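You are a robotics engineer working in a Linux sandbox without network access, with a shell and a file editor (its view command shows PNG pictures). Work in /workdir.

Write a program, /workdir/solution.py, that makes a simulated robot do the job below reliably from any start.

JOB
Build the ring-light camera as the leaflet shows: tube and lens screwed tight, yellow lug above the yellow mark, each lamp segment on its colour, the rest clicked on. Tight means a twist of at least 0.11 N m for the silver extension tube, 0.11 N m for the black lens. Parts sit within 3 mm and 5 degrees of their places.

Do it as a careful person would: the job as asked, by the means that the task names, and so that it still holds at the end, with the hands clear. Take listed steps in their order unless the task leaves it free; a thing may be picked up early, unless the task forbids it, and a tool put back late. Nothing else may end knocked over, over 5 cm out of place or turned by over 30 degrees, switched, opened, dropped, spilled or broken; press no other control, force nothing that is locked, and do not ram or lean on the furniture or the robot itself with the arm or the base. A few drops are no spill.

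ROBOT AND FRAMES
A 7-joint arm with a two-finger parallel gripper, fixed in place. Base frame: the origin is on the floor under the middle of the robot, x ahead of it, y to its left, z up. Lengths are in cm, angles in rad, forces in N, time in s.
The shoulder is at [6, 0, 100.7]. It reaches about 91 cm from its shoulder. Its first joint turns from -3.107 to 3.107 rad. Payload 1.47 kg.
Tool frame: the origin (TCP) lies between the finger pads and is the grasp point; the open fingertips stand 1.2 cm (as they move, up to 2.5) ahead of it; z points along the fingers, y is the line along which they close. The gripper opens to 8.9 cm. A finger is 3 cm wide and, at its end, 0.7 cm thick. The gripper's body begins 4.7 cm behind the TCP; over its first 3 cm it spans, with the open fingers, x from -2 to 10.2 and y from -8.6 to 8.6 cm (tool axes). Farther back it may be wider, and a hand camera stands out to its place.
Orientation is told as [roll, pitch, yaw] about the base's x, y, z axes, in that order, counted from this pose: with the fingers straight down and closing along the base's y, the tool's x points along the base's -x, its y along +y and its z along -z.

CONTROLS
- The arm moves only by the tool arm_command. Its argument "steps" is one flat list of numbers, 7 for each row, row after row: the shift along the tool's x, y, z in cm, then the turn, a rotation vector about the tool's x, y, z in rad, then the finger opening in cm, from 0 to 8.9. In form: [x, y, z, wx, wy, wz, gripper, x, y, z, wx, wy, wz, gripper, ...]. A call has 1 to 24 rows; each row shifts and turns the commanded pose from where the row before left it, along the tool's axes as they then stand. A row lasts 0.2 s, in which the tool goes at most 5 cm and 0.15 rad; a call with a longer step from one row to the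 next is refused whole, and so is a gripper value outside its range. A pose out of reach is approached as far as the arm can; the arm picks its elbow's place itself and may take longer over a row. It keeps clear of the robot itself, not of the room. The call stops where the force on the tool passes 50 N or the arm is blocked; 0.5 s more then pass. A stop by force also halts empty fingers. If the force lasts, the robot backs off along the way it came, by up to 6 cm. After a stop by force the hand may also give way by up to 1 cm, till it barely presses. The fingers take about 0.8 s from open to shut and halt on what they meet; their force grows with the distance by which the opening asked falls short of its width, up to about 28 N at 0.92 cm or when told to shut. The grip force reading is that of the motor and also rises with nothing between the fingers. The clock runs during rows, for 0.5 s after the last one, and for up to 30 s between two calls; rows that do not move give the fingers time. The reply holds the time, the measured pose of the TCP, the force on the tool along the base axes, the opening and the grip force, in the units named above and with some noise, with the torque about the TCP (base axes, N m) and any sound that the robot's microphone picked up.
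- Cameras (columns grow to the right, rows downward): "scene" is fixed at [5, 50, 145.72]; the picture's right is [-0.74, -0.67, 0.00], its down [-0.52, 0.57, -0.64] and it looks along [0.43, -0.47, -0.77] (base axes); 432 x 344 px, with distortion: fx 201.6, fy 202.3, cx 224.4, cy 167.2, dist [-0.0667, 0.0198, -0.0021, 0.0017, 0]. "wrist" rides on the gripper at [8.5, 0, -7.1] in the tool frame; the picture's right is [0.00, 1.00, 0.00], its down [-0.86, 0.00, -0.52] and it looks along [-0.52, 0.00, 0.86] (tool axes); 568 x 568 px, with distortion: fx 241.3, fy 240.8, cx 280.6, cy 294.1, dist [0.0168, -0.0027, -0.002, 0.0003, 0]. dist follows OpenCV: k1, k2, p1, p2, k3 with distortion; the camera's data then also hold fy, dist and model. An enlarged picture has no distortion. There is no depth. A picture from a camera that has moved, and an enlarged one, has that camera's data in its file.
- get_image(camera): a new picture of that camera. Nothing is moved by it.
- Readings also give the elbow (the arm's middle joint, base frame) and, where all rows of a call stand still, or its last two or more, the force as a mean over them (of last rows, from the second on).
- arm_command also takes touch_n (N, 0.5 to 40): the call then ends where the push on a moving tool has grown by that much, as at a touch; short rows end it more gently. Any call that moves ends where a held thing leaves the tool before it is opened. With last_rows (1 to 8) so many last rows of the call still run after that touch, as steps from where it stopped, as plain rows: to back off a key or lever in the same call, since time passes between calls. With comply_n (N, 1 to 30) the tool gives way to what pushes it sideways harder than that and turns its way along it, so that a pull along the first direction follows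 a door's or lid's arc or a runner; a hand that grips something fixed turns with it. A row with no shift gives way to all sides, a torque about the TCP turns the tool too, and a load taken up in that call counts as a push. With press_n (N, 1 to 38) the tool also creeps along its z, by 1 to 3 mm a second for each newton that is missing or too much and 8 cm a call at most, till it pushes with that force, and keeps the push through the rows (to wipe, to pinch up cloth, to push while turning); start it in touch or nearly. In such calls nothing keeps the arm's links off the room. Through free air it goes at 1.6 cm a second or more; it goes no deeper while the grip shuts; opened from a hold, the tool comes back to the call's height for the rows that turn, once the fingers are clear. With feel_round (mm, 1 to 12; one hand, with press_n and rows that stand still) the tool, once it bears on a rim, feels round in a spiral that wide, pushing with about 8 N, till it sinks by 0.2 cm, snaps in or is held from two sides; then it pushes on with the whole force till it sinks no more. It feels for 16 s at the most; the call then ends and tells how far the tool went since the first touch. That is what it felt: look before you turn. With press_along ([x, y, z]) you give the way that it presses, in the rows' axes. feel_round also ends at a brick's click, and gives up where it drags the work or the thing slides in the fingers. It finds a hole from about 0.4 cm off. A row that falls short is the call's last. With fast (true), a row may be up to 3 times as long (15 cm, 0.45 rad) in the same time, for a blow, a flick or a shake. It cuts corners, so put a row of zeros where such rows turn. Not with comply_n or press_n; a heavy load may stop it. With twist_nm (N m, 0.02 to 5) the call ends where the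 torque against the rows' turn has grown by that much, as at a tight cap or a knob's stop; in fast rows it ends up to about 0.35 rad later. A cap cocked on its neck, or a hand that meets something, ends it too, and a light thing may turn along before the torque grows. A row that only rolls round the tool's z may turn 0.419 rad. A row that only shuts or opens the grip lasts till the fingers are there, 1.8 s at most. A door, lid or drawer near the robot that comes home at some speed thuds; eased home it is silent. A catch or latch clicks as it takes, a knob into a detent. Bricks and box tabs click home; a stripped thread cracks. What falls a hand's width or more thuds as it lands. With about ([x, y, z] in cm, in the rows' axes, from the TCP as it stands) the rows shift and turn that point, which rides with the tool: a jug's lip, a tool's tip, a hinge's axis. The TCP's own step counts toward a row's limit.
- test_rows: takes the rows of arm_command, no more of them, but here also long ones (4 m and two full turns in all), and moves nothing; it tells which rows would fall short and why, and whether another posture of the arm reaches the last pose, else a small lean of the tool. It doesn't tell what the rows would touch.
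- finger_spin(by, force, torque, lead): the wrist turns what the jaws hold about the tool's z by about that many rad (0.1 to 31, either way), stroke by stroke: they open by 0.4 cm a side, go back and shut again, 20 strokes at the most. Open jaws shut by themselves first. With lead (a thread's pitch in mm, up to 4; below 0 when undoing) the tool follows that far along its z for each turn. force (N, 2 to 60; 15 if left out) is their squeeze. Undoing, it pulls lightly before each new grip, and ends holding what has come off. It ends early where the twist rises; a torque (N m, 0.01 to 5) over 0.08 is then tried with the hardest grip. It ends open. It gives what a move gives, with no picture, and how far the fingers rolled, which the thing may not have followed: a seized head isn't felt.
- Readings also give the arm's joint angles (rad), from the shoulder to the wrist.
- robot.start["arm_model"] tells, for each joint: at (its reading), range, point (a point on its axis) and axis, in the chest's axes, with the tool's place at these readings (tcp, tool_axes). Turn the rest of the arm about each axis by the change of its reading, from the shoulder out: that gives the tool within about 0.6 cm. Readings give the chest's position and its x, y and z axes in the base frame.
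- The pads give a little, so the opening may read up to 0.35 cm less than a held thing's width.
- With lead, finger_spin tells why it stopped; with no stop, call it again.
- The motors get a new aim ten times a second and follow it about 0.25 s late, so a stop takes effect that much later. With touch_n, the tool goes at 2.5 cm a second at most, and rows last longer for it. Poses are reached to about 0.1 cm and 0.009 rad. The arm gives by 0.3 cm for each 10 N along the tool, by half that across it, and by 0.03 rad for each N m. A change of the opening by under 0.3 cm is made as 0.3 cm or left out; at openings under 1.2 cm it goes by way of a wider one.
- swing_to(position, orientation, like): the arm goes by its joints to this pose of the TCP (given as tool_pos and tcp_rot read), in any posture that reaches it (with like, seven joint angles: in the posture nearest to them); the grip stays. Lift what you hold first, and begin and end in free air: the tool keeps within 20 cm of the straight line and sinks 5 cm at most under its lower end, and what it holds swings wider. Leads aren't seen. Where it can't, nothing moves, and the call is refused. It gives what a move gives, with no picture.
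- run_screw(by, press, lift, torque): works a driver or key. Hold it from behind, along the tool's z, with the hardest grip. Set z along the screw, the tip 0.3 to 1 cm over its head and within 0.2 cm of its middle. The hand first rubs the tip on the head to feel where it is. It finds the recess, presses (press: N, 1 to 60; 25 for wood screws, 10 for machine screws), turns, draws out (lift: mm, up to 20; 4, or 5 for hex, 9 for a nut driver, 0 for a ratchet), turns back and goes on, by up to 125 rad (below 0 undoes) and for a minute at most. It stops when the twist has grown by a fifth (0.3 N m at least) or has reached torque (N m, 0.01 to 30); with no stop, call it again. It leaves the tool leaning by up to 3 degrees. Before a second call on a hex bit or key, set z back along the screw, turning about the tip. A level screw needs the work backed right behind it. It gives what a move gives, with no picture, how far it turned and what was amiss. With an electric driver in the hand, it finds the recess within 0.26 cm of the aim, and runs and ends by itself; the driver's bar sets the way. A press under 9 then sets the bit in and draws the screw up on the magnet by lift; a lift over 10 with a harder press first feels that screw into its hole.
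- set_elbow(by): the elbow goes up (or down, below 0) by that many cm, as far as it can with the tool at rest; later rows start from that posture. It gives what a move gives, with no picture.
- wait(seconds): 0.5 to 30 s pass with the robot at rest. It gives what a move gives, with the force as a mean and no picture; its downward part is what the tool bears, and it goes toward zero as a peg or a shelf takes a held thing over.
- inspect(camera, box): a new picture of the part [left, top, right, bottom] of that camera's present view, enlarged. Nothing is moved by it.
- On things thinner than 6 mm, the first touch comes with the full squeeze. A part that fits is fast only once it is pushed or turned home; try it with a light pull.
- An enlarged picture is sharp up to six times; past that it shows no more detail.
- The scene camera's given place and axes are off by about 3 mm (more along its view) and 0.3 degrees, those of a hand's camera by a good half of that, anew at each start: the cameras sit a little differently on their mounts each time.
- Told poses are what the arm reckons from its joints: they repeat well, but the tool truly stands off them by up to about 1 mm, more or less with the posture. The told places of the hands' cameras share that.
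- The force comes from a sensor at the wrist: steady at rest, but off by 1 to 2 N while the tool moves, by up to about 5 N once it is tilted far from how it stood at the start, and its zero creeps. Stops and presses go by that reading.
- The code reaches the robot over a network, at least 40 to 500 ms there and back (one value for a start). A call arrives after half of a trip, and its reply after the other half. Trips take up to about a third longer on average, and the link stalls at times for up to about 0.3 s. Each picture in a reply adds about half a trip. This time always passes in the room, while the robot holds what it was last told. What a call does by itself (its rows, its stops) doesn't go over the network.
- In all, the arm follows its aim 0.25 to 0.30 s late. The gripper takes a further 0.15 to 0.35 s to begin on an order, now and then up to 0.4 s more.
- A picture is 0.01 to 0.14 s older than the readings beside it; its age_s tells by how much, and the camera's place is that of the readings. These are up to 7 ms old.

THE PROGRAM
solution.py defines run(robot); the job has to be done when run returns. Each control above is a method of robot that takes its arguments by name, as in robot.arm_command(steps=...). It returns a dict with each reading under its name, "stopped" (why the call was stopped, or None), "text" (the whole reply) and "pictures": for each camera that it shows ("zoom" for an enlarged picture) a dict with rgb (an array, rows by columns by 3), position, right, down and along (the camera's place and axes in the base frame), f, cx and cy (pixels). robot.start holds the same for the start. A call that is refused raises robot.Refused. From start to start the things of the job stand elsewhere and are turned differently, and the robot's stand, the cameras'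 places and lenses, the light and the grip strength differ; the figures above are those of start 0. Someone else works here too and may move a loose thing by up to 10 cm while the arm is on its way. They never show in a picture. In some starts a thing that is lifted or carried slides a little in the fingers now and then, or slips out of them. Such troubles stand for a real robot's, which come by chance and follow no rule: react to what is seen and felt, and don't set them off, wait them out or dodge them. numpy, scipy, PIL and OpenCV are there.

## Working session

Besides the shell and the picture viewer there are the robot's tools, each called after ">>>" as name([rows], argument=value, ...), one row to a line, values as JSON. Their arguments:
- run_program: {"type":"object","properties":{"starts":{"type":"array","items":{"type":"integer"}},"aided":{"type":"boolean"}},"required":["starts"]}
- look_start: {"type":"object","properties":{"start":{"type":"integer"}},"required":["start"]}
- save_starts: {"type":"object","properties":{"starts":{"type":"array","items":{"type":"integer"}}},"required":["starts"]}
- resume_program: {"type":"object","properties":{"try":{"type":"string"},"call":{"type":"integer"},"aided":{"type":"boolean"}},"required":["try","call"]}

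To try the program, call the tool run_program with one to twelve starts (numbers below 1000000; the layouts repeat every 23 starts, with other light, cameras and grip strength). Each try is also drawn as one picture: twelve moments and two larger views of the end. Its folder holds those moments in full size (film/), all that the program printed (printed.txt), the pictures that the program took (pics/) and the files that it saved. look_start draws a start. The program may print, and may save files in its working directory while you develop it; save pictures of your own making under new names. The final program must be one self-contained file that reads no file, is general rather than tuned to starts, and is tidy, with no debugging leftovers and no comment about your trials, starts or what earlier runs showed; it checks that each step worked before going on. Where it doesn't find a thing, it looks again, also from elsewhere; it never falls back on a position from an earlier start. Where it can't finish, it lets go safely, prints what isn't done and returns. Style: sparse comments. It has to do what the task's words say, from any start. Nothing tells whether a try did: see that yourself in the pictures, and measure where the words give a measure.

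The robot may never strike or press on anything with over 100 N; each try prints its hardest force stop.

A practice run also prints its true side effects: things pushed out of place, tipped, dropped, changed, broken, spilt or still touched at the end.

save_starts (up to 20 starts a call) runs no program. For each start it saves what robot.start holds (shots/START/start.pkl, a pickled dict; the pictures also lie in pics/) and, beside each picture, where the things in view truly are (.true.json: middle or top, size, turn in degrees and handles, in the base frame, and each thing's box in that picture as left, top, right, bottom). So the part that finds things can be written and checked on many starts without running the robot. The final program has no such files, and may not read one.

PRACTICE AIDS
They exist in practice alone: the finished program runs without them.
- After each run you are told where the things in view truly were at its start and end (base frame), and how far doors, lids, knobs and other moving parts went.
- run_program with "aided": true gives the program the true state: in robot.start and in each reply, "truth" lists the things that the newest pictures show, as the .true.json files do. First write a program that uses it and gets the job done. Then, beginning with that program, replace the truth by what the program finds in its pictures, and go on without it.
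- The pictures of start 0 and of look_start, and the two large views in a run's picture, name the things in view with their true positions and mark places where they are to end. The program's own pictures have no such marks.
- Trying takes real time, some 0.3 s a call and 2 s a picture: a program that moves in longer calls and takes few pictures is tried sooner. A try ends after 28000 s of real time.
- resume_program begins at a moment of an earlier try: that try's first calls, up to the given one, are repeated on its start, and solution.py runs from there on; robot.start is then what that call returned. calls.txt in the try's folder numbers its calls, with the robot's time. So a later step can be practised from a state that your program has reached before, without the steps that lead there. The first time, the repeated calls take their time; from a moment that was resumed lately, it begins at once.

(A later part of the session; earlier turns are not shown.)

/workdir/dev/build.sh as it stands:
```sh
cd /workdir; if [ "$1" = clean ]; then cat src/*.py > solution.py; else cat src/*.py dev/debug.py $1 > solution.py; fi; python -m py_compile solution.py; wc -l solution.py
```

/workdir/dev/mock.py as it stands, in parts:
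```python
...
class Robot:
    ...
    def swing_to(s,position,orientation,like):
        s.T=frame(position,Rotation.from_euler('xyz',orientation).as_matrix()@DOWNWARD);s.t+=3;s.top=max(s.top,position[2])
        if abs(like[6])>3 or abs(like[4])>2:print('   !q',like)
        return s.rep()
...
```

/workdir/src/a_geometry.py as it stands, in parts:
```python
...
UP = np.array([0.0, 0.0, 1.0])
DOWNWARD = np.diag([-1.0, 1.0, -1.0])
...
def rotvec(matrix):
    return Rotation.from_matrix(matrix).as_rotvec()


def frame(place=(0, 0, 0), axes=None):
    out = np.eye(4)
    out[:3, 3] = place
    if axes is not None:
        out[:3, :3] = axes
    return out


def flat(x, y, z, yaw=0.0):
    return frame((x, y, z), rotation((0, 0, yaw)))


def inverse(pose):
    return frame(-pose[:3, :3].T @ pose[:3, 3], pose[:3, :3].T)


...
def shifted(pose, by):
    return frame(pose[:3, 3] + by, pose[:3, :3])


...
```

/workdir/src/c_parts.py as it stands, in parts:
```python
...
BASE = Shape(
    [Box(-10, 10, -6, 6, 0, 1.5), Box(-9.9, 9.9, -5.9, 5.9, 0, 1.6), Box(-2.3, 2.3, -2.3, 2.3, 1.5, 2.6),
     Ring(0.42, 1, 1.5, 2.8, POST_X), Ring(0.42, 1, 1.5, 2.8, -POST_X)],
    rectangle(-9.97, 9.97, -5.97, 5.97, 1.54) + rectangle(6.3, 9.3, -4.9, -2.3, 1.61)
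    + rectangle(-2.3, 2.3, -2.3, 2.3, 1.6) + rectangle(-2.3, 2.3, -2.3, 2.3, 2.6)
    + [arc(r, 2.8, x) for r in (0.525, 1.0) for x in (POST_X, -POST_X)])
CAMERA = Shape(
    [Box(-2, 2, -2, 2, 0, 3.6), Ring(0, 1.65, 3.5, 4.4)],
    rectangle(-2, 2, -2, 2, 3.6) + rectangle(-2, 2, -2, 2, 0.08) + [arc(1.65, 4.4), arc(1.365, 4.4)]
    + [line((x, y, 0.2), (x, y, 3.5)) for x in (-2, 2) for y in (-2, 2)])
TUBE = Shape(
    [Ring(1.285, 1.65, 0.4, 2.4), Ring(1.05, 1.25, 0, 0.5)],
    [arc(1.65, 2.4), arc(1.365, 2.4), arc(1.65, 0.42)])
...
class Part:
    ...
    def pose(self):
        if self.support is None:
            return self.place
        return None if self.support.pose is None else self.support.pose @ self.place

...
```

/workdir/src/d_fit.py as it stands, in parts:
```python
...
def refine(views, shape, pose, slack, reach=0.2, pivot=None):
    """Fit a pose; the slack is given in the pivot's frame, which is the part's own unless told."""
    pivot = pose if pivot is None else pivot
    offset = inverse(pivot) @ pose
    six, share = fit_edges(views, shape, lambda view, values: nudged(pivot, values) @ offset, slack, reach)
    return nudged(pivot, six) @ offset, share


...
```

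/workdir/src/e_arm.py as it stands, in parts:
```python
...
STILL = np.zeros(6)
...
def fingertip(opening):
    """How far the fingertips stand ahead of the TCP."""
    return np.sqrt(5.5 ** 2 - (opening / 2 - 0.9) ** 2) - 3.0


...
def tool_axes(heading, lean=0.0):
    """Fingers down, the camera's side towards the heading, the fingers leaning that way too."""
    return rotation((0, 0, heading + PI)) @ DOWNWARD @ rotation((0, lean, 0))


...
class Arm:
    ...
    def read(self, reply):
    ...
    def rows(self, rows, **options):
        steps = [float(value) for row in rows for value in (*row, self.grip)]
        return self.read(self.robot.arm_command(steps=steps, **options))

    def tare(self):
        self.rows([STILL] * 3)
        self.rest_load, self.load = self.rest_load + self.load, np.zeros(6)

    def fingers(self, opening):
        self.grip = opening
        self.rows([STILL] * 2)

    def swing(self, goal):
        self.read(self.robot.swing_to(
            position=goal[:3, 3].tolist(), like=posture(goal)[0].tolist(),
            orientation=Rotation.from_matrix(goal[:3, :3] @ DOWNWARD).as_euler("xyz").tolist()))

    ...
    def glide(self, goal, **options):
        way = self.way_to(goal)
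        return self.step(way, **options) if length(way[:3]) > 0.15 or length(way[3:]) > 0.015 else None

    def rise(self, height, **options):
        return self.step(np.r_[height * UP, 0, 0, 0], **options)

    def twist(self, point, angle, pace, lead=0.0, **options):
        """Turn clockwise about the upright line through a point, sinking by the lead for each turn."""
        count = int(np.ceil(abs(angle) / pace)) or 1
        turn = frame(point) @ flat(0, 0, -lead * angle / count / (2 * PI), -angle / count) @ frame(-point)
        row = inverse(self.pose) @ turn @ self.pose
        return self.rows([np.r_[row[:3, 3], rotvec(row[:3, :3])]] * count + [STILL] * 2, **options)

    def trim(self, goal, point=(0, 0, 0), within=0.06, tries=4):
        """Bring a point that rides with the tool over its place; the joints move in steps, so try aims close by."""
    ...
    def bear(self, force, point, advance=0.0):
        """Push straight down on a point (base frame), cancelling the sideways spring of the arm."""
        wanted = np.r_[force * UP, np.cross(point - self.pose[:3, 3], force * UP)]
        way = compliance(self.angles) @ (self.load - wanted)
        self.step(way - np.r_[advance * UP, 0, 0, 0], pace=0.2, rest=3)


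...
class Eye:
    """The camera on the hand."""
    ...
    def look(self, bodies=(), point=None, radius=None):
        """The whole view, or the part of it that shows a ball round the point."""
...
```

>>> resume_program(try="runs/025_start48", call=174)

```text
start 48: the program ran to its end; ended at 346 s after 40 calls; force stops 0; side effects: rc camera is still touched; picture: runs/026_start48/film.png
truly, at the start (base frame, cm): camera base middle [57.1, 35.8, 75.4], turned 38.0 degrees; ring housing middle [80.8, 14.5, 74.6], turned -43.0 degrees; white lamp segment middle [44.7, 23.0, 74.5], turned 37.0 degrees; blue lamp segment middle [58.8, 12.2, 74.5], turned 71.0 degrees; red lamp segment middle [70.0, 30.8, 74.5], turned 175.0 degrees; green lamp segment middle [69.3, 3.0, 74.5], turned 153.0 degrees; blue camera middle [20.8, 52.8, 76.2], turned 78.0 degrees; silver extension tube middle [39.0, 37.7, 75.2], turned 1.0 degrees; black lens middle [27.0, 74.1, 76.3], turned 23.0 degrees; brass-rimmed filter middle [54.6, 53.5, 74.6], turned 111.0 degrees; pillar middle [43.9, 51.7, 80.9], turned -45.0 degrees; pillar middle [47.4, 48.2, 80.9], turned -45.0 degrees; white diffuser ring middle [34.0, 59.9, 74.8], turned -24.0 degrees
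truly, at the end (base frame, cm): camera base middle [57.0, 35.7, 75.4], turned 38.0 degrees; ring housing middle [80.8, 14.5, 74.6], turned -43.0 degrees; white lamp segment middle [44.7, 23.0, 74.5], turned 37.0 degrees; blue lamp segment middle [58.8, 12.2, 74.5], turned 71.0 degrees; red lamp segment middle [70.0, 30.8, 74.5], turned 175.0 degrees; green lamp segment middle [69.3, 3.0, 74.5], turned 153.0 degrees; blue camera middle [57.0, 35.7, 78.0], turned 38.0 degrees; silver extension tube middle [57.0, 35.7, 81.0], turned 9.0 degrees; black lens middle [27.0, 74.1, 76.3], turned 23.0 degrees; brass-rimmed filter middle [54.6, 53.5, 74.6], turned 111.0 degrees; pillar middle [43.9, 51.7, 80.9], turned -45.0 degrees; pillar middle [47.4, 48.2, 80.9], turned -45.0 degrees; white diffuser ring middle [34.0, 59.9, 74.8], turned -24.0 degrees; leaflet middle [76.7, 54.7, 87.3], turned -51.0 degrees
grip [0.01, -0.01, 3.91] 0.1 [0, 0, 0, 0, -2, 1] 0
bear10 [-0.01, -0.03, 3.89] 0.1 [0, 0, 9, -1, -8, 0] 0
bear20 [0.02, -0.06, 3.79] 0.1 [0, -1, 17, -9, 0, 2] 1
bear24 [0.02, -0.06, 3.79] 0.1 [0, 1, 23, 1, -1, -3] 1
bear0 [0.02, -0.05, 3.79] 0.1 [-1, -1, 5, 17, -9, -1] 1
tw [0.02, -0.05, 3.79] 0.2 [-1, -1, 5, 18, -10, -25] 1
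tw [0.02, -0.05, 3.79] 0.5 [-1, 0, 4, -5, 1, -74] 1
tw [0.03, -0.04, 3.78] 0.9 [-1, 0, 4, 7, -7, -114] 1
tw [0.03, -0.04, 3.78] 0.9 [0, 0, 5, -7, 5, -51] 1
tw [0.03, -0.04, 3.78] 0.8 [0, 0, 5, -7, 6, -5] 1
tw [0.03, -0.04, 3.78] 0.5 [0, 0, 5, -5, 7, 22] 1
tw [0.03, -0.04, 3.78] 0.1 [0, -1, 5, -6, 5, 63] 1
tw [0.04, -0.04, 3.78] -0.2 [1, -1, 5, -3, 6, 89] 1
tw [0.04, -0.04, 3.78] -0.2 [3, 1, 3, -7, 8, 50] 1
tw [0.04, -0.04, 3.78] -0.1 [1, 1, 4, 13, -6, 1] 1
bear-4 [0.04, -0.04, 3.78] -0.1 [-2, 0, -5, -19, 5, -1] 1
bear-8 [0.04, -0.03, 3.78] -0.1 [-1, -1, -12, 16, 14, 1] 1
bear-12 [0.04, -0.04, 3.78] -0.1 [0, -1, -12, -15, 8, -1] 1
bear-16 [0.04, -0.04, 3.78] -0.1 [-1, 0, -15, 8, -13, -1] 1
bear0 [0.04, -0.04, 3.78] 0.0 [2, 3, 1, 8, 4, 1] 1
bear10 [0.04, -0.04, 3.78] 0.0 [0, 1, 8, -13, -1, 0] 1
bear20 [0.04, -0.04, 3.78] -0.1 [-2, -2, 20, 12, -1, 5] 1
bear24 [0.03, -0.04, 3.77] 0.0 [2, 1, 21, 2, 6, 6] 1
bear0 [0.03, -0.04, 3.77] 0.0 [-2, -2, 4, 1, -23, 4] 1
up [-0.19, -0.08, 5.3] 0.0 [0, 0, -1, 1, -4, 0] 0
touch [-0.05, -0.02, 3.91] 0.0 [-1, 0, 0, 0, -6, 0] 0
bear10 [-0.04, -0.04, 3.89] -0.0 [-2, -1, 9, -3, -6, 2] 0
bear20 [-0.06, -0.04, 3.87] -0.0 [-1, 0, 18, 3, -6, 0] 0
bear24 [-0.06, -0.09, 3.76] 0.1 [1, 0, 21, 7, -7, -19] 1
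bear0 [-0.06, -0.08, 3.76] -0.0 [0, -1, 4, 15, -11, -1] 1
```

```bash
cd /workdir && cat > dev/x1.py <<'E'
def run(robot):
    a=Arm(robot)
    P,yaw=(np.array([57.09,35.82,75.8]),np.radians(38)) if a.pose[1,3]>30 else (np.array([56.8,19.3,75.8]),np.radians(54.6))
    def s(t):_print(t,(a.pose[:3,3]-P).round(2).tolist(),a.load.round(0).astype(int).tolist(),a.clicks)
    if a.pose[1,3]>30:
        T=frame(P+(1.5+fingertip(4))*UP,tool_axes(yaw));a.grip=2.3
        a.swing(shifted(T,7*UP));a.fingers(5.5);a.glide(T,pace=.7);a.trim(T,within=.03,tries=8);a.tare();s('open');a.fingers(4.1);a.fingers(3.6);s('light');a.fingers(0);s('grip')
        for f in(-4,-8,0,10,20,24,0):a.bear(f,P);s(f'bear{f}')
        for d in [-.018,.018,.018,-.018]:a.twist(P,d,.1);s('tw')
        for f in(-8,-12,-16,-20,-24):a.bear(f,P);s(f'bear{f}')
    else:
        a.grip=0;a.clicks=0
        for i in range(2):a.rows([STILL]*3);s('wait')
        for f in(2,6,12,0):a.bear(f,P);s(f'bear{f}')
        a.rise(1,pace=.3);s('up');a.tare();a.rise(-1.3,pace=.12,touch_n=2.5);s('touch');a.fingers(3.5);s('light');a.fingers(5);s('open');a.fingers(3.5);s('light');a.fingers(0);s('hard')
E
sh dev/build.sh dev/x1.py
```

```text
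1363 solution.py
```

>>> resume_program(try="runs/025_start48", call=186)

```text
start 48: the program ran to its end; ended at 347 s after 29 calls; force stops 0; side effects: rc camera is still touched; picture: runs/027_start48/film.png
truly, at the start (base frame, cm): camera base middle [57.1, 35.8, 75.4], turned 38.0 degrees; ring housing middle [80.8, 14.5, 74.6], turned -43.0 degrees; white lamp segment middle [44.7, 23.0, 74.5], turned 37.0 degrees; blue lamp segment middle [58.8, 12.2, 74.5], turned 71.0 degrees; red lamp segment middle [70.0, 30.8, 74.5], turned 175.0 degrees; green lamp segment middle [69.3, 3.0, 74.5], turned 153.0 degrees; blue camera middle [20.8, 52.8, 76.2], turned 78.0 degrees; silver extension tube middle [39.0, 37.7, 75.2], turned 1.0 degrees; black lens middle [27.0, 74.1, 76.3], turned 23.0 degrees; brass-rimmed filter middle [54.6, 53.5, 74.6], turned 111.0 degrees; pillar middle [43.9, 51.7, 80.9], turned -45.0 degrees; pillar middle [47.4, 48.2, 80.9], turned -45.0 degrees; white diffuser ring middle [34.0, 59.9, 74.8], turned -24.0 degrees
truly, at the end (base frame, cm): camera base middle [57.1, 35.8, 75.4], turned 38.0 degrees; ring housing middle [80.8, 14.5, 74.6], turned -43.0 degrees; white lamp segment middle [44.7, 23.0, 74.5], turned 37.0 degrees; blue lamp segment middle [58.8, 12.2, 74.5], turned 71.0 degrees; red lamp segment middle [70.0, 30.8, 74.5], turned 175.0 degrees; green lamp segment middle [69.3, 3.0, 74.5], turned 153.0 degrees; blue camera middle [57.4, 36.0, 79.4], turned 38.0 degrees; silver extension tube middle [57.4, 36.0, 82.4], turned 9.0 degrees; black lens middle [27.0, 74.1, 76.3], turned 23.0 degrees; brass-rimmed filter middle [54.6, 53.5, 74.6], turned 111.0 degrees; pillar middle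 [43.9, 51.7, 80.9], turned -45.0 degrees; pillar middle [47.4, 48.2, 80.9], turned -45.0 degrees; white diffuser ring middle [34.0, 59.9, 74.8], turned -24.0 degrees; leaflet middle [76.7, 54.7, 87.3], turned -51.0 degrees
open [-0.01, 0.01, 3.83] [0, 0, 0, 0, 0, 0] 0
light [0.01, -0.02, 3.84] [0, 0, 0, 0, -1, 0] 0
grip [0.01, -0.02, 3.84] [0, 0, 0, -2, -1, -1] 0
bear-4 [0.01, 0.01, 3.98] [-1, -1, -1, -4, 1, 3] 0
bear-8 [0.06, -0.01, 4.4] [-3, -2, -2, -9, 6, 6] 0
bear0 [0.01, -0.05, 4.29] [0, 0, -1, 4, -7, 1] 0
bear10 [0.01, -0.09, 3.98] [2, 2, 5, 7, -12, 6] 0
bear20 [0.01, -0.08, 3.96] [0, 0, 16, 0, -7, 2] 0
bear24 [0.03, -0.04, 3.85] [1, 2, 22, 4, 2, -1] 1
bear0 [0.03, -0.04, 3.85] [-2, -2, 4, 22, -13, 2] 1
tw [0.03, -0.04, 3.85] [-1, -1, 4, -1, 0, -44] 1
tw [0.03, -0.04, 3.85] [-2, -2, 4, 22, -14, -1] 1
tw [0.03, -0.04, 3.85] [-1, -2, 4, 2, 1, 55] 1
tw [0.03, -0.04, 3.85] [-1, -1, 4, -3, 0, 5] 1
bear-8 [0.03, -0.04, 3.85] [-3, -2, -10, 6, -17, 3] 1
bear-12 [0.03, -0.04, 3.85] [-2, -1, -14, 2, 16, -1] 1
bear-16 [0.03, -0.04, 3.85] [1, 0, -16, 1, 15, 2] 1
bear-20 [0.03, -0.04, 3.85] [1, 0, -20, -6, -16, 0] 1
bear-24 [0.31, 0.17, 5.21] [0, 0, -1, -1, -5, 0] 0
```

>>> resume_program(try="runs/025_start46", call=180)

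```text
start 46: the program ran to its end; ended at 298 s after 13 calls; force stops 0; side effects: rc lens is still touched; picture: runs/028_start46/film.png
truly, at the start (base frame, cm): camera base middle [56.8, 19.3, 75.4], turned -35.0 degrees; ring housing middle [80.1, 7.4, 74.6], turned -48.0 degrees; white lamp segment middle [46.9, 10.8, 74.5], turned -107.0 degrees; blue lamp segment middle [63.9, -4.2, 74.5], turned -7.0 degrees; red lamp segment middle [80.0, -11.5, 74.5], turned -140.0 degrees; green lamp segment middle [73.9, -2.3, 74.5], turned 41.0 degrees; blue camera middle [29.5, 33.2, 76.2], turned 69.0 degrees; silver extension tube middle [24.4, 50.7, 75.2], turned 24.0 degrees; black lens middle [37.8, 29.9, 76.3], turned 2.0 degrees; brass-rimmed filter middle [31.6, 25.7, 74.6], turned -41.0 degrees; pillar middle [43.9, 37.6, 80.9], turned -45.0 degrees; pillar middle [47.4, 34.0, 80.9], turned -45.0 degrees; white diffuser ring middle [52.4, 52.9, 74.8], turned 88.0 degrees
truly, at the end (base frame, cm): camera base middle [56.8, 19.3, 75.4], turned -35.0 degrees; ring housing middle [80.1, 7.4, 74.6], turned -48.0 degrees; white lamp segment middle [46.9, 10.8, 74.5], turned -107.0 degrees; blue lamp segment middle [63.9, -4.2, 74.5], turned -7.0 degrees; red lamp segment middle [80.0, -11.5, 74.5], turned -140.0 degrees; green lamp segment middle [73.9, -2.3, 74.5], turned 41.0 degrees; blue camera middle [56.8, 19.3, 78.1], turned 55.0 degrees; silver extension tube middle [56.8, 19.3, 81.1], turned -12.0 degrees; black lens middle [56.8, 19.3, 84.5], turned 27.0 degrees; brass-rimmed filter middle [31.6, 25.7, 74.6], turned -41.0 degrees; pillar middle [43.9, 37.6, 80.9], turned -45.0 degrees; pillar middle [47.4, 34.0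, 80.9], turned -45.0 degrees; white diffuser ring middle [52.4, 52.9, 74.8], turned 88.0 degrees; leaflet middle [80.9, 35.7, 87.3], turned -47.0 degrees
wait [-0.01, -0.03, 10.53] [-1, -1, 0, 10, -3, 1] 1
wait [-0.01, -0.03, 10.53] [-1, -1, 0, 7, -4, 1] 1
bear2 [-0.02, -0.05, 10.53] [0, 1, 2, 14, -6, 0] 1
bear6 [-0.02, -0.05, 10.52] [0, 0, 7, 3, 4, 2] 1
bear12 [-0.02, -0.06, 10.52] [0, 0, 11, -8, -4, 3] 1
bear0 [-0.03, -0.06, 10.52] [2, 1, 1, 1, -7, -3] 1
up [0.01, -0.04, 11.54] [0, 0, -2, 5, -3, -1] 0
touch [-0.02, -0.04, 10.65] [0, 0, 2, -4, 6, 1] 0
light [-0.01, -0.04, 10.64] [0, 0, 2, -2, 7, 1] 0
open [-0.04, -0.04, 10.54] [0, 0, 3, 2, 2, 0] 0
light [-0.04, -0.04, 10.56] [0, 0, 2, -1, 1, 1] 0
hard [-0.04, -0.04, 10.56] [0, 0, 2, 0, 2, 0] 0
```

```bash
cd /workdir && cat > dev/x1.py <<'E'
def run(robot):
    a=Arm(robot);P=np.array([57.09,35.82,75.8]);yaw=np.radians(38)
    def s(t):_print(t,(a.pose[:3,3]-P).round(2).tolist(),a.load.round(0).astype(int).tolist(),a.clicks)
    if a.pose[2,3]>85:
        T=frame(P+(1.5+fingertip(4))*UP,tool_axes(yaw));e=Eye(a)
        def m():
            v=e.look([(TUBE,flat(*P+4*UP))],P+2*UP,9);p,q=refine([v],CAMERA,flat(*P,yaw),[.2,.2,.2,.02,.02,.05],.3);v.blockers.append((CAMERA,p));b,q2=refine([v],BASE,flat(*P-1.8*UP,yaw),[.2,.2,.2,.02,.02,.05],.3);d=inverse(b)@p;_print(d[:3,3].round(2),np.degrees(rotvec(d[:3,:3])).round(1),q,q2)
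        a.swing(shifted(T,7*UP));m();a.fingers(5.5);a.glide(T,pace=.7);a.trim(T,within=.03,tries=8);a.tare();a.fingers(4.1);a.fingers(3.6);s('light');a.fingers(5.5);a.rise(7);m()
        a.fingers(2.3);a.glide(shifted(T,5.9*UP));a.tare();a.rise(-1.4,pace=.15,touch_n=2.5);s('touch')
        for f in(10,17,22,26,0):a.bear(f,P);s(f'bear{f}')
        a.fingers(3);a.rise(2);m()
    else:
        a.grip=2.9;a.tare()
        for i in range(9):
            q=a.angles.copy();t=_S['t'];G=a.pose@flat(0,0,0,.5)
            a.read(robot.swing_to(position=G[:3,3].tolist(),like=(q+.5*np.eye(7)[6]).tolist(),orientation=Rotation.from_matrix(G[:3,:3]@DOWNWARD).as_euler('xyz').tolist()))
            s(f'{((a.angles-q)*1e3).round().astype(int).tolist()} {_S["t"]-t:.1f}')
E
sh dev/build.sh dev/x1.py
```

```text
1365 solution.py
```

>>> resume_program(try="runs/025_start48", call=174)

```text
start 48: the program crashed; ended at 275 s after 0 calls; force stops 0; side effects: none; picture: runs/029_start48/film.png
truly, at the start (base frame, cm): camera base middle [57.1, 35.8, 75.4], turned 38.0 degrees; ring housing middle [80.8, 14.5, 74.6], turned -43.0 degrees; white lamp segment middle [44.7, 23.0, 74.5], turned 37.0 degrees; blue lamp segment middle [58.8, 12.2, 74.5], turned 71.0 degrees; red lamp segment middle [70.0, 30.8, 74.5], turned 175.0 degrees; green lamp segment middle [69.3, 3.0, 74.5], turned 153.0 degrees; blue camera middle [20.8, 52.8, 76.2], turned 78.0 degrees; silver extension tube middle [39.0, 37.7, 75.2], turned 1.0 degrees; black lens middle [27.0, 74.1, 76.3], turned 23.0 degrees; brass-rimmed filter middle [54.6, 53.5, 74.6], turned 111.0 degrees; pillar middle [43.9, 51.7, 80.9], turned -45.0 degrees; pillar middle [47.4, 48.2, 80.9], turned -45.0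 degrees; white diffuser ring middle [34.0, 59.9, 74.8], turned -24.0 degrees
truly, at the end (base frame, cm): camera base middle [57.1, 35.8, 75.4], turned 38.0 degrees; ring housing middle [80.8, 14.5, 74.6], turned -43.0 degrees; white lamp segment middle [44.7, 23.0, 74.5], turned 37.0 degrees; blue lamp segment middle [58.8, 12.2, 74.5], turned 71.0 degrees; red lamp segment middle [70.0, 30.8, 74.5], turned 175.0 degrees; green lamp segment middle [69.3, 3.0, 74.5], turned 153.0 degrees; blue camera middle [57.1, 35.8, 78.1], turned 38.0 degrees; silver extension tube middle [57.1, 35.8, 81.1], turned 9.0 degrees; black lens middle [27.0, 74.1, 76.3], turned 23.0 degrees; brass-rimmed filter middle [54.6, 53.5, 74.6], turned 111.0 degrees; pillar middle [43.9, 51.7, 80.9], turned -45.0 degrees; pillar middle [47.4, 48.2, 80.9], turned -45.0 degrees; white diffuser ring middle [34.0, 59.9, 74.8], turned -24.0 degrees; leaflet middle [76.7, 54.7, 87.3], turned -51.0 degrees
Traceback (most recent call last):
  File "solution.py", line 1353, in run
    T=frame(P+(1.5+fingertip(4))*UP,tool_axes(yaw));e=Eye(a)
                                                      ~~~^^^
  File "solution.py", line 705, in __init__
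    picture = arm.robot.start["pictures"]["wrist"]
              ~~~~~~~~~~~~~~~~~~~~~~~~~~~^^^^^^^^^
KeyError: 'wrist'
```

>>> resume_program(try="runs/025_start48", call=124)

```text
start 48: the program ran to its end; ended at 197 s after 10 calls; force stops 0; side effects: rc tube is still touched; picture: runs/030_start48/film.png
truly, at the start (base frame, cm): camera base middle [57.1, 35.8, 75.4], turned 38.0 degrees; ring housing middle [80.8, 14.5, 74.6], turned -43.0 degrees; white lamp segment middle [44.7, 23.0, 74.5], turned 37.0 degrees; blue lamp segment middle [58.8, 12.2, 74.5], turned 71.0 degrees; red lamp segment middle [70.0, 30.8, 74.5], turned 175.0 degrees; green lamp segment middle [69.3, 3.0, 74.5], turned 153.0 degrees; blue camera middle [20.8, 52.8, 76.2], turned 78.0 degrees; silver extension tube middle [39.0, 37.7, 75.2], turned 1.0 degrees; black lens middle [27.0, 74.1, 76.3], turned 23.0 degrees; brass-rimmed filter middle [54.6, 53.5, 74.6], turned 111.0 degrees; pillar middle [43.9, 51.7, 80.9], turned -45.0 degrees; pillar middle [47.4, 48.2, 80.9], turned -45.0 degrees; white diffuser ring middle [34.0, 59.9, 74.8], turned -24.0 degrees
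truly, at the end (base frame, cm): camera base middle [57.1, 35.8, 75.4], turned 38.0 degrees; ring housing middle [80.8, 14.5, 74.6], turned -43.0 degrees; white lamp segment middle [44.7, 23.0, 74.5], turned 37.0 degrees; blue lamp segment middle [58.8, 12.2, 74.5], turned 71.0 degrees; red lamp segment middle [70.0, 30.8, 74.5], turned 175.0 degrees; green lamp segment middle [69.3, 3.0, 74.5], turned 153.0 degrees; blue camera middle [57.1, 35.8, 78.0], turned 38.0 degrees; silver extension tube middle [57.1, 35.8, 81.2], turned 111.0 degrees; black lens middle [27.0, 74.1, 76.3], turned 23.0 degrees; brass-rimmed filter middle [54.6, 53.5, 74.6], turned 111.0 degrees; pillar middle [43.9, 51.7, 80.9], turned -45.0 degrees; pillar middle [47.4, 48.2, 80.9], turned -45.0 degrees; white diffuser ring middle [34.0, 59.9, 74.8], turned -24.0 degrees; leaflet middle [76.7, 54.7, 87.3], turned -51.0 degrees
[0, 0, 0, -2, 0, 0, 503] 1.4 [0.04, -0.04, 7.61] [0, 0, 0, 2, -1, 2] 0
[19, -7, -28, 2, 23, -5, 486] 1.5 [0.04, -0.04, 7.6] [0, 0, 0, 1, -1, 2] 0
[9, -2, -12, 0, 10, -2, 494] 1.4 [0.04, -0.04, 7.6] [0, 0, 0, 0, 0, 1] 0
[21, -7, -28, 0, 23, -3, 487] 1.4 [0.04, -0.04, 7.59] [0, 0, 0, 0, -2, -1] 0
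[14, -3, -19, 0, 16, -4, 491] 1.4 [0.03, -0.04, 7.59] [0, 1, 0, 0, 1, 1] 0
[16, -6, -23, 2, 17, -3, 488] 1.4 [0.03, -0.04, 7.58] [0, 0, 0, -2, 2, 0] 0
[-11, 4, 14, 0, -10, 0, 507] 1.4 [0.03, -0.04, 7.57] [0, 0, 0, -1, 0, -2] 0
[-10, 2, 14, 1, -11, 1, 506] 1.4 [0.03, -0.03, 7.57] [0, 0, 0, 0, 2, -1] 0
[28, -9, -38, 2, 32, -7, 483] 1.4 [0.02, -0.05, 7.58] [0, 0, 0, 1, 1, 0] 0
```

```bash
cd /workdir && ls && wc -l src/* && cat src/e_arm.py src/h_job.py
```

```text
__pycache__
dev
old
pics
runs
shots
solution.py
src
start0
   74 src/a_geometry.py
   97 src/b_shapes.py
  120 src/c_parts.py
  225 src/d_fit.py
  205 src/e_arm.py
  165 src/f_space.py
  191 src/g_worker.py
  222 src/h_job.py
 1299 total


# ---------------------------------------------------------------- the arm

SHOULDER = np.array([6.0, 0.0, 100.7])
LINKS = np.array([[0, 0, 0], [0, 0, 0], [0, 0, 0], [5.25, 0, 29.3], [-7.75, 0, 34.25], [0, 0, 0], [-7.6, 0, 0]])
HAND_LENGTH = 24.68
UPPER_ARM, FOREARM, WRIST_OFFSET = length(LINKS[[3, 4, 6]])
JOINT_STIFFNESS = np.array([1500, 1500, 1000, 1000, 1000, 800, 800]) * 100.0
LEAST_SPARE, ROLL_LIMIT = 0.7, 2.85
STILL = np.zeros(6)


def posture(tool):
    """Elbow-up joint angles for a tool pose, and the reach that is left over."""
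    z = tool[:3, 2]
    upper_bend, fore_bend = np.arctan2(np.abs(LINKS[3:5, 0]), LINKS[3:5, 2])
    fore = unit((tool[:3, 3] - SHOULDER) * [1, 1, 0])
    for _ in range(3):
        out = unit(fore - (fore @ z) * z)
        wrist = tool[:3, 3] - HAND_LENGTH * z - WRIST_OFFSET * out - SHOULDER
        span = np.clip(length(wrist), 8, UPPER_ARM + FOREARM - 1e-3)
        q1 = np.arctan2(wrist[1], wrist[0])
        q2 = (np.arctan2(np.hypot(*wrist[:2]), wrist[2]) - upper_bend
              - np.arccos((span ** 2 + UPPER_ARM ** 2 - FOREARM ** 2) / (2 * span * UPPER_ARM)))
        q4 = np.arccos((span ** 2 - UPPER_ARM ** 2 - FOREARM ** 2) / (2 * UPPER_ARM * FOREARM)) + upper_bend + fore_bend
        fore = np.array([np.cos(q1) * np.sin(q2 + q4), np.sin(q1) * np.sin(q2 + q4), np.cos(q2 + q4)])
    elbow_axis, wrist_axis = np.array([-np.sin(q1), np.cos(q1), 0]), unit(np.cross(fore, z))
    q5 = np.arctan2(np.cross(elbow_axis, wrist_axis) @ fore, elbow_axis @ wrist_axis)
    q7 = np.arctan2(-out @ tool[:3, 1], out @ tool[:3, 0])
    return np.array([q1, q2, 0, q4, q5, np.arccos(fore @ z), q7]), UPPER_ARM + FOREARM - length(wrist)


def joint_frames(angles):
    """The frames of the seven joints, then that of the tool."""
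    frames, pose = [], frame(SHOULDER)
    for i, (link, angle) in enumerate(zip(LINKS, angles)):
        pose = pose @ frame(link, rotation(angle * np.eye(3)[2 - i % 2]))
        frames.append(pose)
    return frames + [pose @ flat(0, 0, HAND_LENGTH, PI)]


def compliance(angles):
    """How the tool gives (cm, rad) under a load (N, N cm) at the TCP, in base axes."""
    *joints, tool = joint_frames(angles)
    axes = np.array([joint[:3, 2 - i % 2] for i, joint in enumerate(joints)])
    jacobian = np.hstack([np.cross(axes, [tool[:3, 3] - joint[:3, 3] for joint in joints]), axes]).T
    give = np.diag([0.015] * 3 + [0.0003] * 3)
    give[:3, :3] += 0.015 * np.outer(tool[:3, 2], tool[:3, 2])
    return give + jacobian / JOINT_STIFFNESS @ jacobian.T


def fingertip(opening):
    """How far the fingertips stand ahead of the TCP."""
    return np.sqrt(5.5 ** 2 - (opening / 2 - 0.9) ** 2) - 3.0


@lru_cache(maxsize=64)
def hand_shape(opening, with_camera=True):
    tip, half = fingertip(opening), opening / 2
    boxes = [Box(-2.3, 3, -5.3, 5.3, -8, -4.5), Box(-5.8, 3.8, -5.2, 5.2, -20, -7.9)]
    for side in (-1, 1):
        boxes += [Box(-1.55, 1.55, side * (half - 0.03), side * (half + 0.75), tip - 1.2, tip + 0.03),
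                  Box(-1.55, 1.55, side * (half - 0.03), side * (half + 1.45), tip - 4.4, tip - 1.05),
                  Box(-1.6, 1.6, side * min(half, 3), side * (half + 3), -5, tip - 3.9),
                  Box(-0.8, 0.8, side * half, side * (5.4 + 0.72 * half), -9, tip - 5.3)]
    return Shape(boxes + [Box(3, 10.7, -1.3, 1.3, -13, -6.4)] * with_camera)


def tool_axes(heading, lean=0.0):
    """Fingers down, the camera's side towards the heading, the fingers leaning that way too."""
    return rotation((0, 0, heading + PI)) @ DOWNWARD @ rotation((0, lean, 0))


def bearing(point):
    return np.arctan2(point[1] - SHOULDER[1], point[0] - SHOULDER[0])


def reach_to(points):
    return length((points - SHOULDER)[..., :2])


def within_reach(tool):
    inward = -level(bearing(tool[:3, 3]))
    poses = (shifted(tool, distance * inward) for distance in np.arange(0, 60, 0.2))
    return next((pose for pose in poses if posture(pose)[1] > LEAST_SPARE), tool)


class Setback(Exception):
    """Something that another attempt may get past."""


class Lost(Exception):
    """Something that ends the job."""


class Arm:
    def __init__(self, robot):
        self.robot = robot
        self.grip = 8.9
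        self.least_opening = 0.0
        self.clicks = 0
        self.rest_load = np.zeros(6)
        self.read(robot.start)

    def read(self, reply):
        self.pose = frame(reply["tool_pos"], Rotation.from_euler("xyz", reply["tcp_rot"]).as_matrix() @ DOWNWARD)
        self.angles = np.array(reply["joint angles"])
        self.opening = reply["opening"]
        force = reply.get("mean force", reply["force"])
        self.load = np.r_[force, 100 * np.array(reply["wrist_torque"])] - self.rest_load
        self.clicks += str(reply.get("heard")).count("snap") - str(reply.get("heard")).count("pop")
        if self.least_opening and self.opening < self.least_opening:
            self.least_opening = 0.0
            raise Setback("it slipped out of the fingers")
        return reply["stopped"]

    def rows(self, rows, **options):
        steps = [float(value) for row in rows for value in (*row, self.grip)]
        return self.read(self.robot.arm_command(steps=steps, **options))

    def tare(self):
        self.rows([STILL] * 3)
        self.rest_load, self.load = self.rest_load + self.load, np.zeros(6)

    def fingers(self, opening):
        self.grip = opening
        self.rows([STILL] * 2)

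    def swing(self, goal):
        self.read(self.robot.swing_to(
            position=goal[:3, 3].tolist(), like=posture(goal)[0].tolist(),
            orientation=Rotation.from_matrix(goal[:3, :3] @ DOWNWARD).as_euler("xyz").tolist()))

    def way_to(self, goal):
        """Shift and turn to the goal, in base axes."""
        return np.r_[goal[:3, 3] - self.pose[:3, 3], rotvec(goal[:3, :3] @ self.pose[:3, :3].T)]

    def step(self, way, pace=2.5, rest=0, **options):
        shift, turn = self.pose[:3, :3].T @ way[:3], self.pose[:3, :3].T @ way[3:]
        count = int(np.clip(np.ceil(max(length(shift) / pace, length(turn) / 0.1)), 1, 24 - rest))
        rows = [np.r_[rotation(-turn * i / count) @ shift, turn] / count for i in range(count)]
        return self.rows(rows + [STILL] * rest, **options)

    def glide(self, goal, **options):
        way = self.way_to(goal)
        return self.step(way, **options) if length(way[:3]) > 0.15 or length(way[3:]) > 0.015 else None

    def rise(self, height, **options):
        return self.step(np.r_[height * UP, 0, 0, 0], **options)

    def twist(self, point, angle, pace, lead=0.0, **options):
        """Turn clockwise about the upright line through a point, sinking by the lead for each turn."""
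        count = int(np.ceil(abs(angle) / pace)) or 1
        turn = frame(point) @ flat(0, 0, -lead * angle / count / (2 * PI), -angle / count) @ frame(-point)
        row = inverse(self.pose) @ turn @ self.pose
        return self.rows([np.r_[row[:3, 3], rotvec(row[:3, :3])]] * count + [STILL] * 2, **options)

    def trim(self, goal, point=(0, 0, 0), within=0.06, tries=4):
        """Bring a point that rides with the tool over its place; the joints move in steps, so try aims close by."""
        dither = np.random.default_rng(0)
        aim, wanted = np.zeros(6), []
        for attempt in range(tries):
            way = self.way_to(goal)
            miss = carry(goal, point) - carry(self.pose, point)
            if length(miss[:2]) < within * (1 + attempt / 12) and abs(miss[2]) < 0.12 and length(way[3:]) < 0.009:
                return
            wanted.append(aim + way)
            new = np.mean(wanted, 0) + (attempt > 0) * dither.uniform(-1, 1, 6) * [0.02, 0.02, 0.07, 0.003, 0.003, 0]
            self.step(new - aim)
            aim = new

    def bear(self, force, point, advance=0.0):
        """Push straight down on a point (base frame), cancelling the sideways spring of the arm."""
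        wanted = np.r_[force * UP, np.cross(point - self.pose[:3, 3], force * UP)]
        way = compliance(self.angles) @ (self.load - wanted)
        self.step(way - np.r_[advance * UP, 0, 0, 0], pace=0.2, rest=3)


def told_pose(picture):
    axes = np.stack([picture["right"], picture["down"], picture["along"]], 1)
    return frame(picture["position"], Rotation.from_matrix(axes).as_matrix())


class Eye:
    """The camera on the hand."""

    def __init__(self, arm):
        picture = arm.robot.start["pictures"]["wrist"]
        self.arm, self.error = arm, np.eye(4)
        self.mounted = View(picture, inverse(arm.pose) @ told_pose(picture))

    def look(self, bodies=(), point=None, radius=None):
        """The whole view, or the part of it that shows a ball round the point."""
        arm, size = self.arm, np.array(self.mounted.rgb.shape[1::-1])
        arm.rows([STILL])
        box = [0, 0, *size]
        if point is not None:
            local = carry(inverse(arm.pose), point)
            half = int(np.clip(radius * self.mounted.scale_at(local), size.min() / 12, size.min() / 2))
            middle = np.clip(self.mounted.project(local), half, size - half).astype(int)
            box = [*(middle - half), *(middle + half)]
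        picture = arm.robot.inspect(camera="wrist", box=[int(side) for side in box])["pictures"]["zoom"]
        hand = hand_shape(round(arm.opening, 1), False), arm.pose
        return View(picture, told_pose(picture) @ self.error, [hand, *bodies])


# ---------------------------------------------------------------- the job

PITCH = 0.1
TIGHT, SNUG = 21.0, 15.0

# A part, its seat on the support, how it is fastened, how far over the seat its foot meets the rim and comes to rest,
# and the opening with which the fingertips bear on its top.
Step = namedtuple("Step", "part support seat fastening rim rest push")


class Builder(Worker):
    def __init__(self, robot):
        super().__init__(robot)
        self.fitted, self.pockets = [], {}

    def steps(self):
        kit, base = self.kit, self.kit.base
        yield Step(kit.camera, base, flat(0, 0, 1.8), "click", 0.8, 0.15, 2.3)
        yield Step(kit.tube, base, flat(0, 0, 5.8), "screw", 0.45, 0.3, 2.3)
        yield Step(kit.lens, base, flat(0, 0, 7.8), "screw", 0.45, 0.35, 3.0)
        yield Step(kit.filter, base, flat(0, 0, 11.8), "click", 0.6, 0.15, 3.4)
        for pillar, x in zip(kit.pillars, sorted((-POST_X, POST_X), key=lambda x: -reach_to(carry(base.pose, (x, 0, 0))))):
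            yield Step(pillar, base, flat(x, 0, 1.7), "click", 1.1, 0.15, 0.0)
        yield Step(kit.housing, base, flat(0, 0, 12.6), None, 1.5, 0.3, None)
        self.persist("reading the housing's colours", self.read_pockets)
        for colour, angle in self.pockets.items():
            seat = flat(0, 0, 0.4, angle) @ flat(-ARC_X, 0, 0)
            yield Step(kit.segments[colour], kit.housing, seat, None, 0.7, 0.25, None)
        yield Step(kit.diffuser, kit.housing, flat(0, 0, 0.4), "click", 1.1, 0.3, 7.0)

    def read_pockets(self):
        housing, colours = self.kit.housing, list(self.kit.segments)
        self.travel(self.vantage(housing.pose[:3, 3]))
        view = self.eye.look()
        patches = [carry(housing.pose, arc(4.3, 0.4, 0, a - 0.3, a + 0.3)[:, :3]) for a in POCKETS]
        shares = [{colour: sample(view.paints[colour], view.project(patch)).mean() for colour in colours}
                  for patch in patches]
        order = max(permutations(colours), key=lambda order: sum(map(dict.get, shares, order)))
        if sorted(map(dict.get, shares, order))[1] < 0.3:
            raise Setback("they don't show")
        self.pockets = dict(zip(order, POCKETS))

    def seats(self, step, lift=0.0):
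        turns = np.arange(0, 2 * PI - 0.01, step.part.rest.period or PI / 6)
        return [step.support.pose @ step.seat @ flat(0, 0, lift, turn) for turn in turns]

    def fetch(self, step):
        part = step.part
        grips = [grip for grip in part.rest.grips if grip.fits]
        for _ in range(3):
            self.find(part.support or part)
            goals = self.seats(step, step.rest + 0.1)
            plan = self.space.plan(part, part.pose, grips, LEANS if part in self.kit.pillars else [0], goals)
            if plan.grip:
                self.grasp(part, plan)
                self.arm.rise(2.5, pace=0.7)
                return
            self.set_aside(part, goals)
        raise Lost(f"no grip suits the {part.name}")

    def offer(self, step):
        """Lower the held part until it rests in its seat, looking again whenever it stops short."""
        arm, part = self.arm, step.part
        for attempt in range(7):
            index, _ = self.space.easiest(part, self.seats(step, step.rest + 0.1), part.place, arm.opening + 1.25)
            hover = within_reach(self.seats(step, step.rim + 2.0)[index] @ inverse(part.place))
            if length(arm.way_to(hover)) > 0.3:
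                self.travel(hover)
            self.measure(step.support, 0.55)
            self.measure_hold(part)
            seat = self.seats(step)[index]
            above = shifted(seat, (step.rim + 0.35) * UP + 0.1 * (attempt > 1) * level(2.5 * attempt))
            arm.glide(above @ inverse(part.place), touch_n=5)
            arm.trim(above @ inverse(part.place), part.place[:3, 3], 0.025, 12)
            arm.tare()
            if self.sink(part, seat[2, 3] + step.rest):
                return
            arm.rise(step.rim + 1.0, pace=0.5)
        raise Setback("it doesn't go into its seat")

    def sink(self, part, height):
        arm = self.arm
        for force in (4, 7, 0):
            if arm.load[2] < 2.5:
                arm.rise(height - part.pose[2, 3] - 0.5, pace=0.12, touch_n=2.5)
            if part.pose[2, 3] < height + 0.15:
                return part.pose[2, 3] > height - 0.45
            arm.bear(force, part.pose[:3, 3])
        return False

    def press(self, point, clicks, forces):
        for force in forces:
            if self.arm.clicks < clicks:
                self.arm.bear(force, point)
        self.arm.bear(0, point)

    def push_home(self, step, clicks):
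        """Press on the part's top with the fingertips until the click is heard."""
        arm, part = self.arm, step.part
        for attempt in range(4):
            if arm.clicks >= clicks:
                return
            top = carry(self.seats(step)[0], part.shape.height * UP)
            axes = [tool_axes(yaw_of(arm.pose) + turn, lean) for turn in np.arange(12) * PI / 6 for lean in LEANS[:3]]
            tools = [frame(top - fingertip(step.push) * each[:, 2], each) for each in axes]
            tool = min(tools, key=lambda tool: self.space.strain(shifted(tool, 0.3 * UP), step.push, part)
                       + 0.5 * abs(abs(posture(tool)[0][6] - arm.angles[6]) - (attempt > 1)))
            if length(arm.way_to(tool)[3:]) > 0.3:
                self.travel(shifted(tool, 2.5 * UP))
            arm.fingers(step.push)
            arm.glide(shifted(tool, UP))
            arm.tare()
            arm.rise(-1.4, pace=0.15, touch_n=2.5)
            self.press(top, clicks, (8, 15, 21, 26, 30, 34))
            arm.rise(2.2)
        if arm.clicks < clicks:
            raise Setback("no click was heard")

    def screw(self, step):
        """Turn it down in strokes with a light grip, then tighten it with the full one."""
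        arm, grip, seat = self.arm, step.part.rest.grips[0], self.seats(step)[0]
        axis, turned = seat[:3, 3], 0.0
        for _ in range(10):
            tcp = axis + (grip.low + fingertip(grip.width) + max(step.rest - PITCH * turned / (2 * PI), 0)) * UP
            arm.glide(frame(tcp, tool_axes(yaw_of(arm.pose))))
            arm.twist(axis, -2.6 - arm.angles[6], 0.4)
            arm.trim(frame(tcp, tool_axes(yaw_of(arm.pose))), within=0.04, tries=6)
            arm.tare()
            arm.fingers(grip.width + 0.1)
            arm.fingers(grip.width - 0.4)
            if turned < PI:
                arm.bear(3, axis)
            first, stopped = arm.angles[6], None
            while arm.angles[6] < 2.0 and not stopped:
                stopped = arm.twist(axis, min(2.5, 2.3 - arm.angles[6]), 0.2, PITCH, twist_nm=0.07)
            turned += arm.angles[6] - first
            twist = self.tighten(axis) if stopped else 0.0
            arm.fingers(grip.width + 1.0)
            if stopped and twist - arm.load[5] > SNUG:
                return print(f"{step.part.name}: tightened to {(twist - arm.load[5]) / 100:.2f} N m")
        raise Setback("the thread doesn't take")

    def tighten(self, axis):
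        arm = self.arm
        arm.fingers(0)
        for _ in range(12):
            if arm.load[5] < TIGHT:
                arm.twist(axis, 0.036, 0.1)
        twist = arm.load[5]
        arm.bear(0, axis)
        return twist

    def check(self, step):
        part = step.part
        seat = min(self.seats(step), key=lambda seat: abs(wrap(yaw_of(seat) - yaw_of(part.pose))))
        slack = [0.2, 0.2, 0.2, 0.03, 0.03, min(part.rest.period, 0.03)]
        pose, share = hunt([self.look_at(part)], part.shape, seat, slack, seat)
        off = inverse(seat) @ pose
        part.put(pose, step.support)
        if share < 0.3 or length(off[:3, 3]) > 0.28 or length(rotvec(off[:3, :3])) > 0.07:
            raise Setback("it doesn't sit in its place")
        part.put(seat, step.support)

    def fit(self, step):
        part = step.part
        clicks = sum(each.fastening == "click" for each in [*self.fitted, step])
        if self.cargo is not part:
            self.fetch(step)
        self.offer(step)
        if part in self.kit.pillars:
            self.press(part.pose[:3, 3], clicks, (8, 15, 21, 25))
        self.release(part, step.support)
        if step.fastening == "screw":
            self.screw(step)
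        self.withdraw(part)
        if step.fastening:
            self.push_home(step, clicks)
        self.check(step)
        self.fitted.append(step)

    def recover(self):
        arm, part = self.arm, self.cargo
        if part and not arm.least_opening:
            part.put(flat(*part.pose[:2, 3], TABLE))
        if not self.cargo:
            arm.fingers(min(arm.opening + 1.25, OPEN))
        arm.glide(within_reach(shifted(arm.pose, 4 * UP)), pace=0.7)

    def persist(self, what, action, *arguments):
        for _ in range(6):
            try:
                return action(*arguments)
            except (Setback, self.arm.robot.Refused) as setback:
                print(f"{what}: {setback}")
                self.recover()
        raise Lost(f"{what} failed again and again")

    def build(self):
        self.arm.rise(SHOULDER[2] + 6 - self.arm.pose[2, 3])
        self.persist("looking round", self.survey, SURVEYS[0])
        self.persist("checking the camera", self.calibrate)
        self.persist("drawing the base near", self.draw_base_near)
        for step in self.steps():
            self.persist(f"fitting the {step.part.name}", self.fit, step)
            print(f"{step.part.name}: fitted")

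    def stand_clear(self):
        self.recover()
        heading = bearing(self.arm.pose[:3, 3])
        self.travel(frame(SHOULDER + 38 * level(heading) + 6 * UP, tool_axes(heading, 0.3)))


def run(robot):
    builder = Builder(robot)
    try:
        builder.build()
        print("The ring-light camera is built.")
    except Lost as reason:
        print(f"Not finished: {reason}.")
    builder.stand_clear()
```

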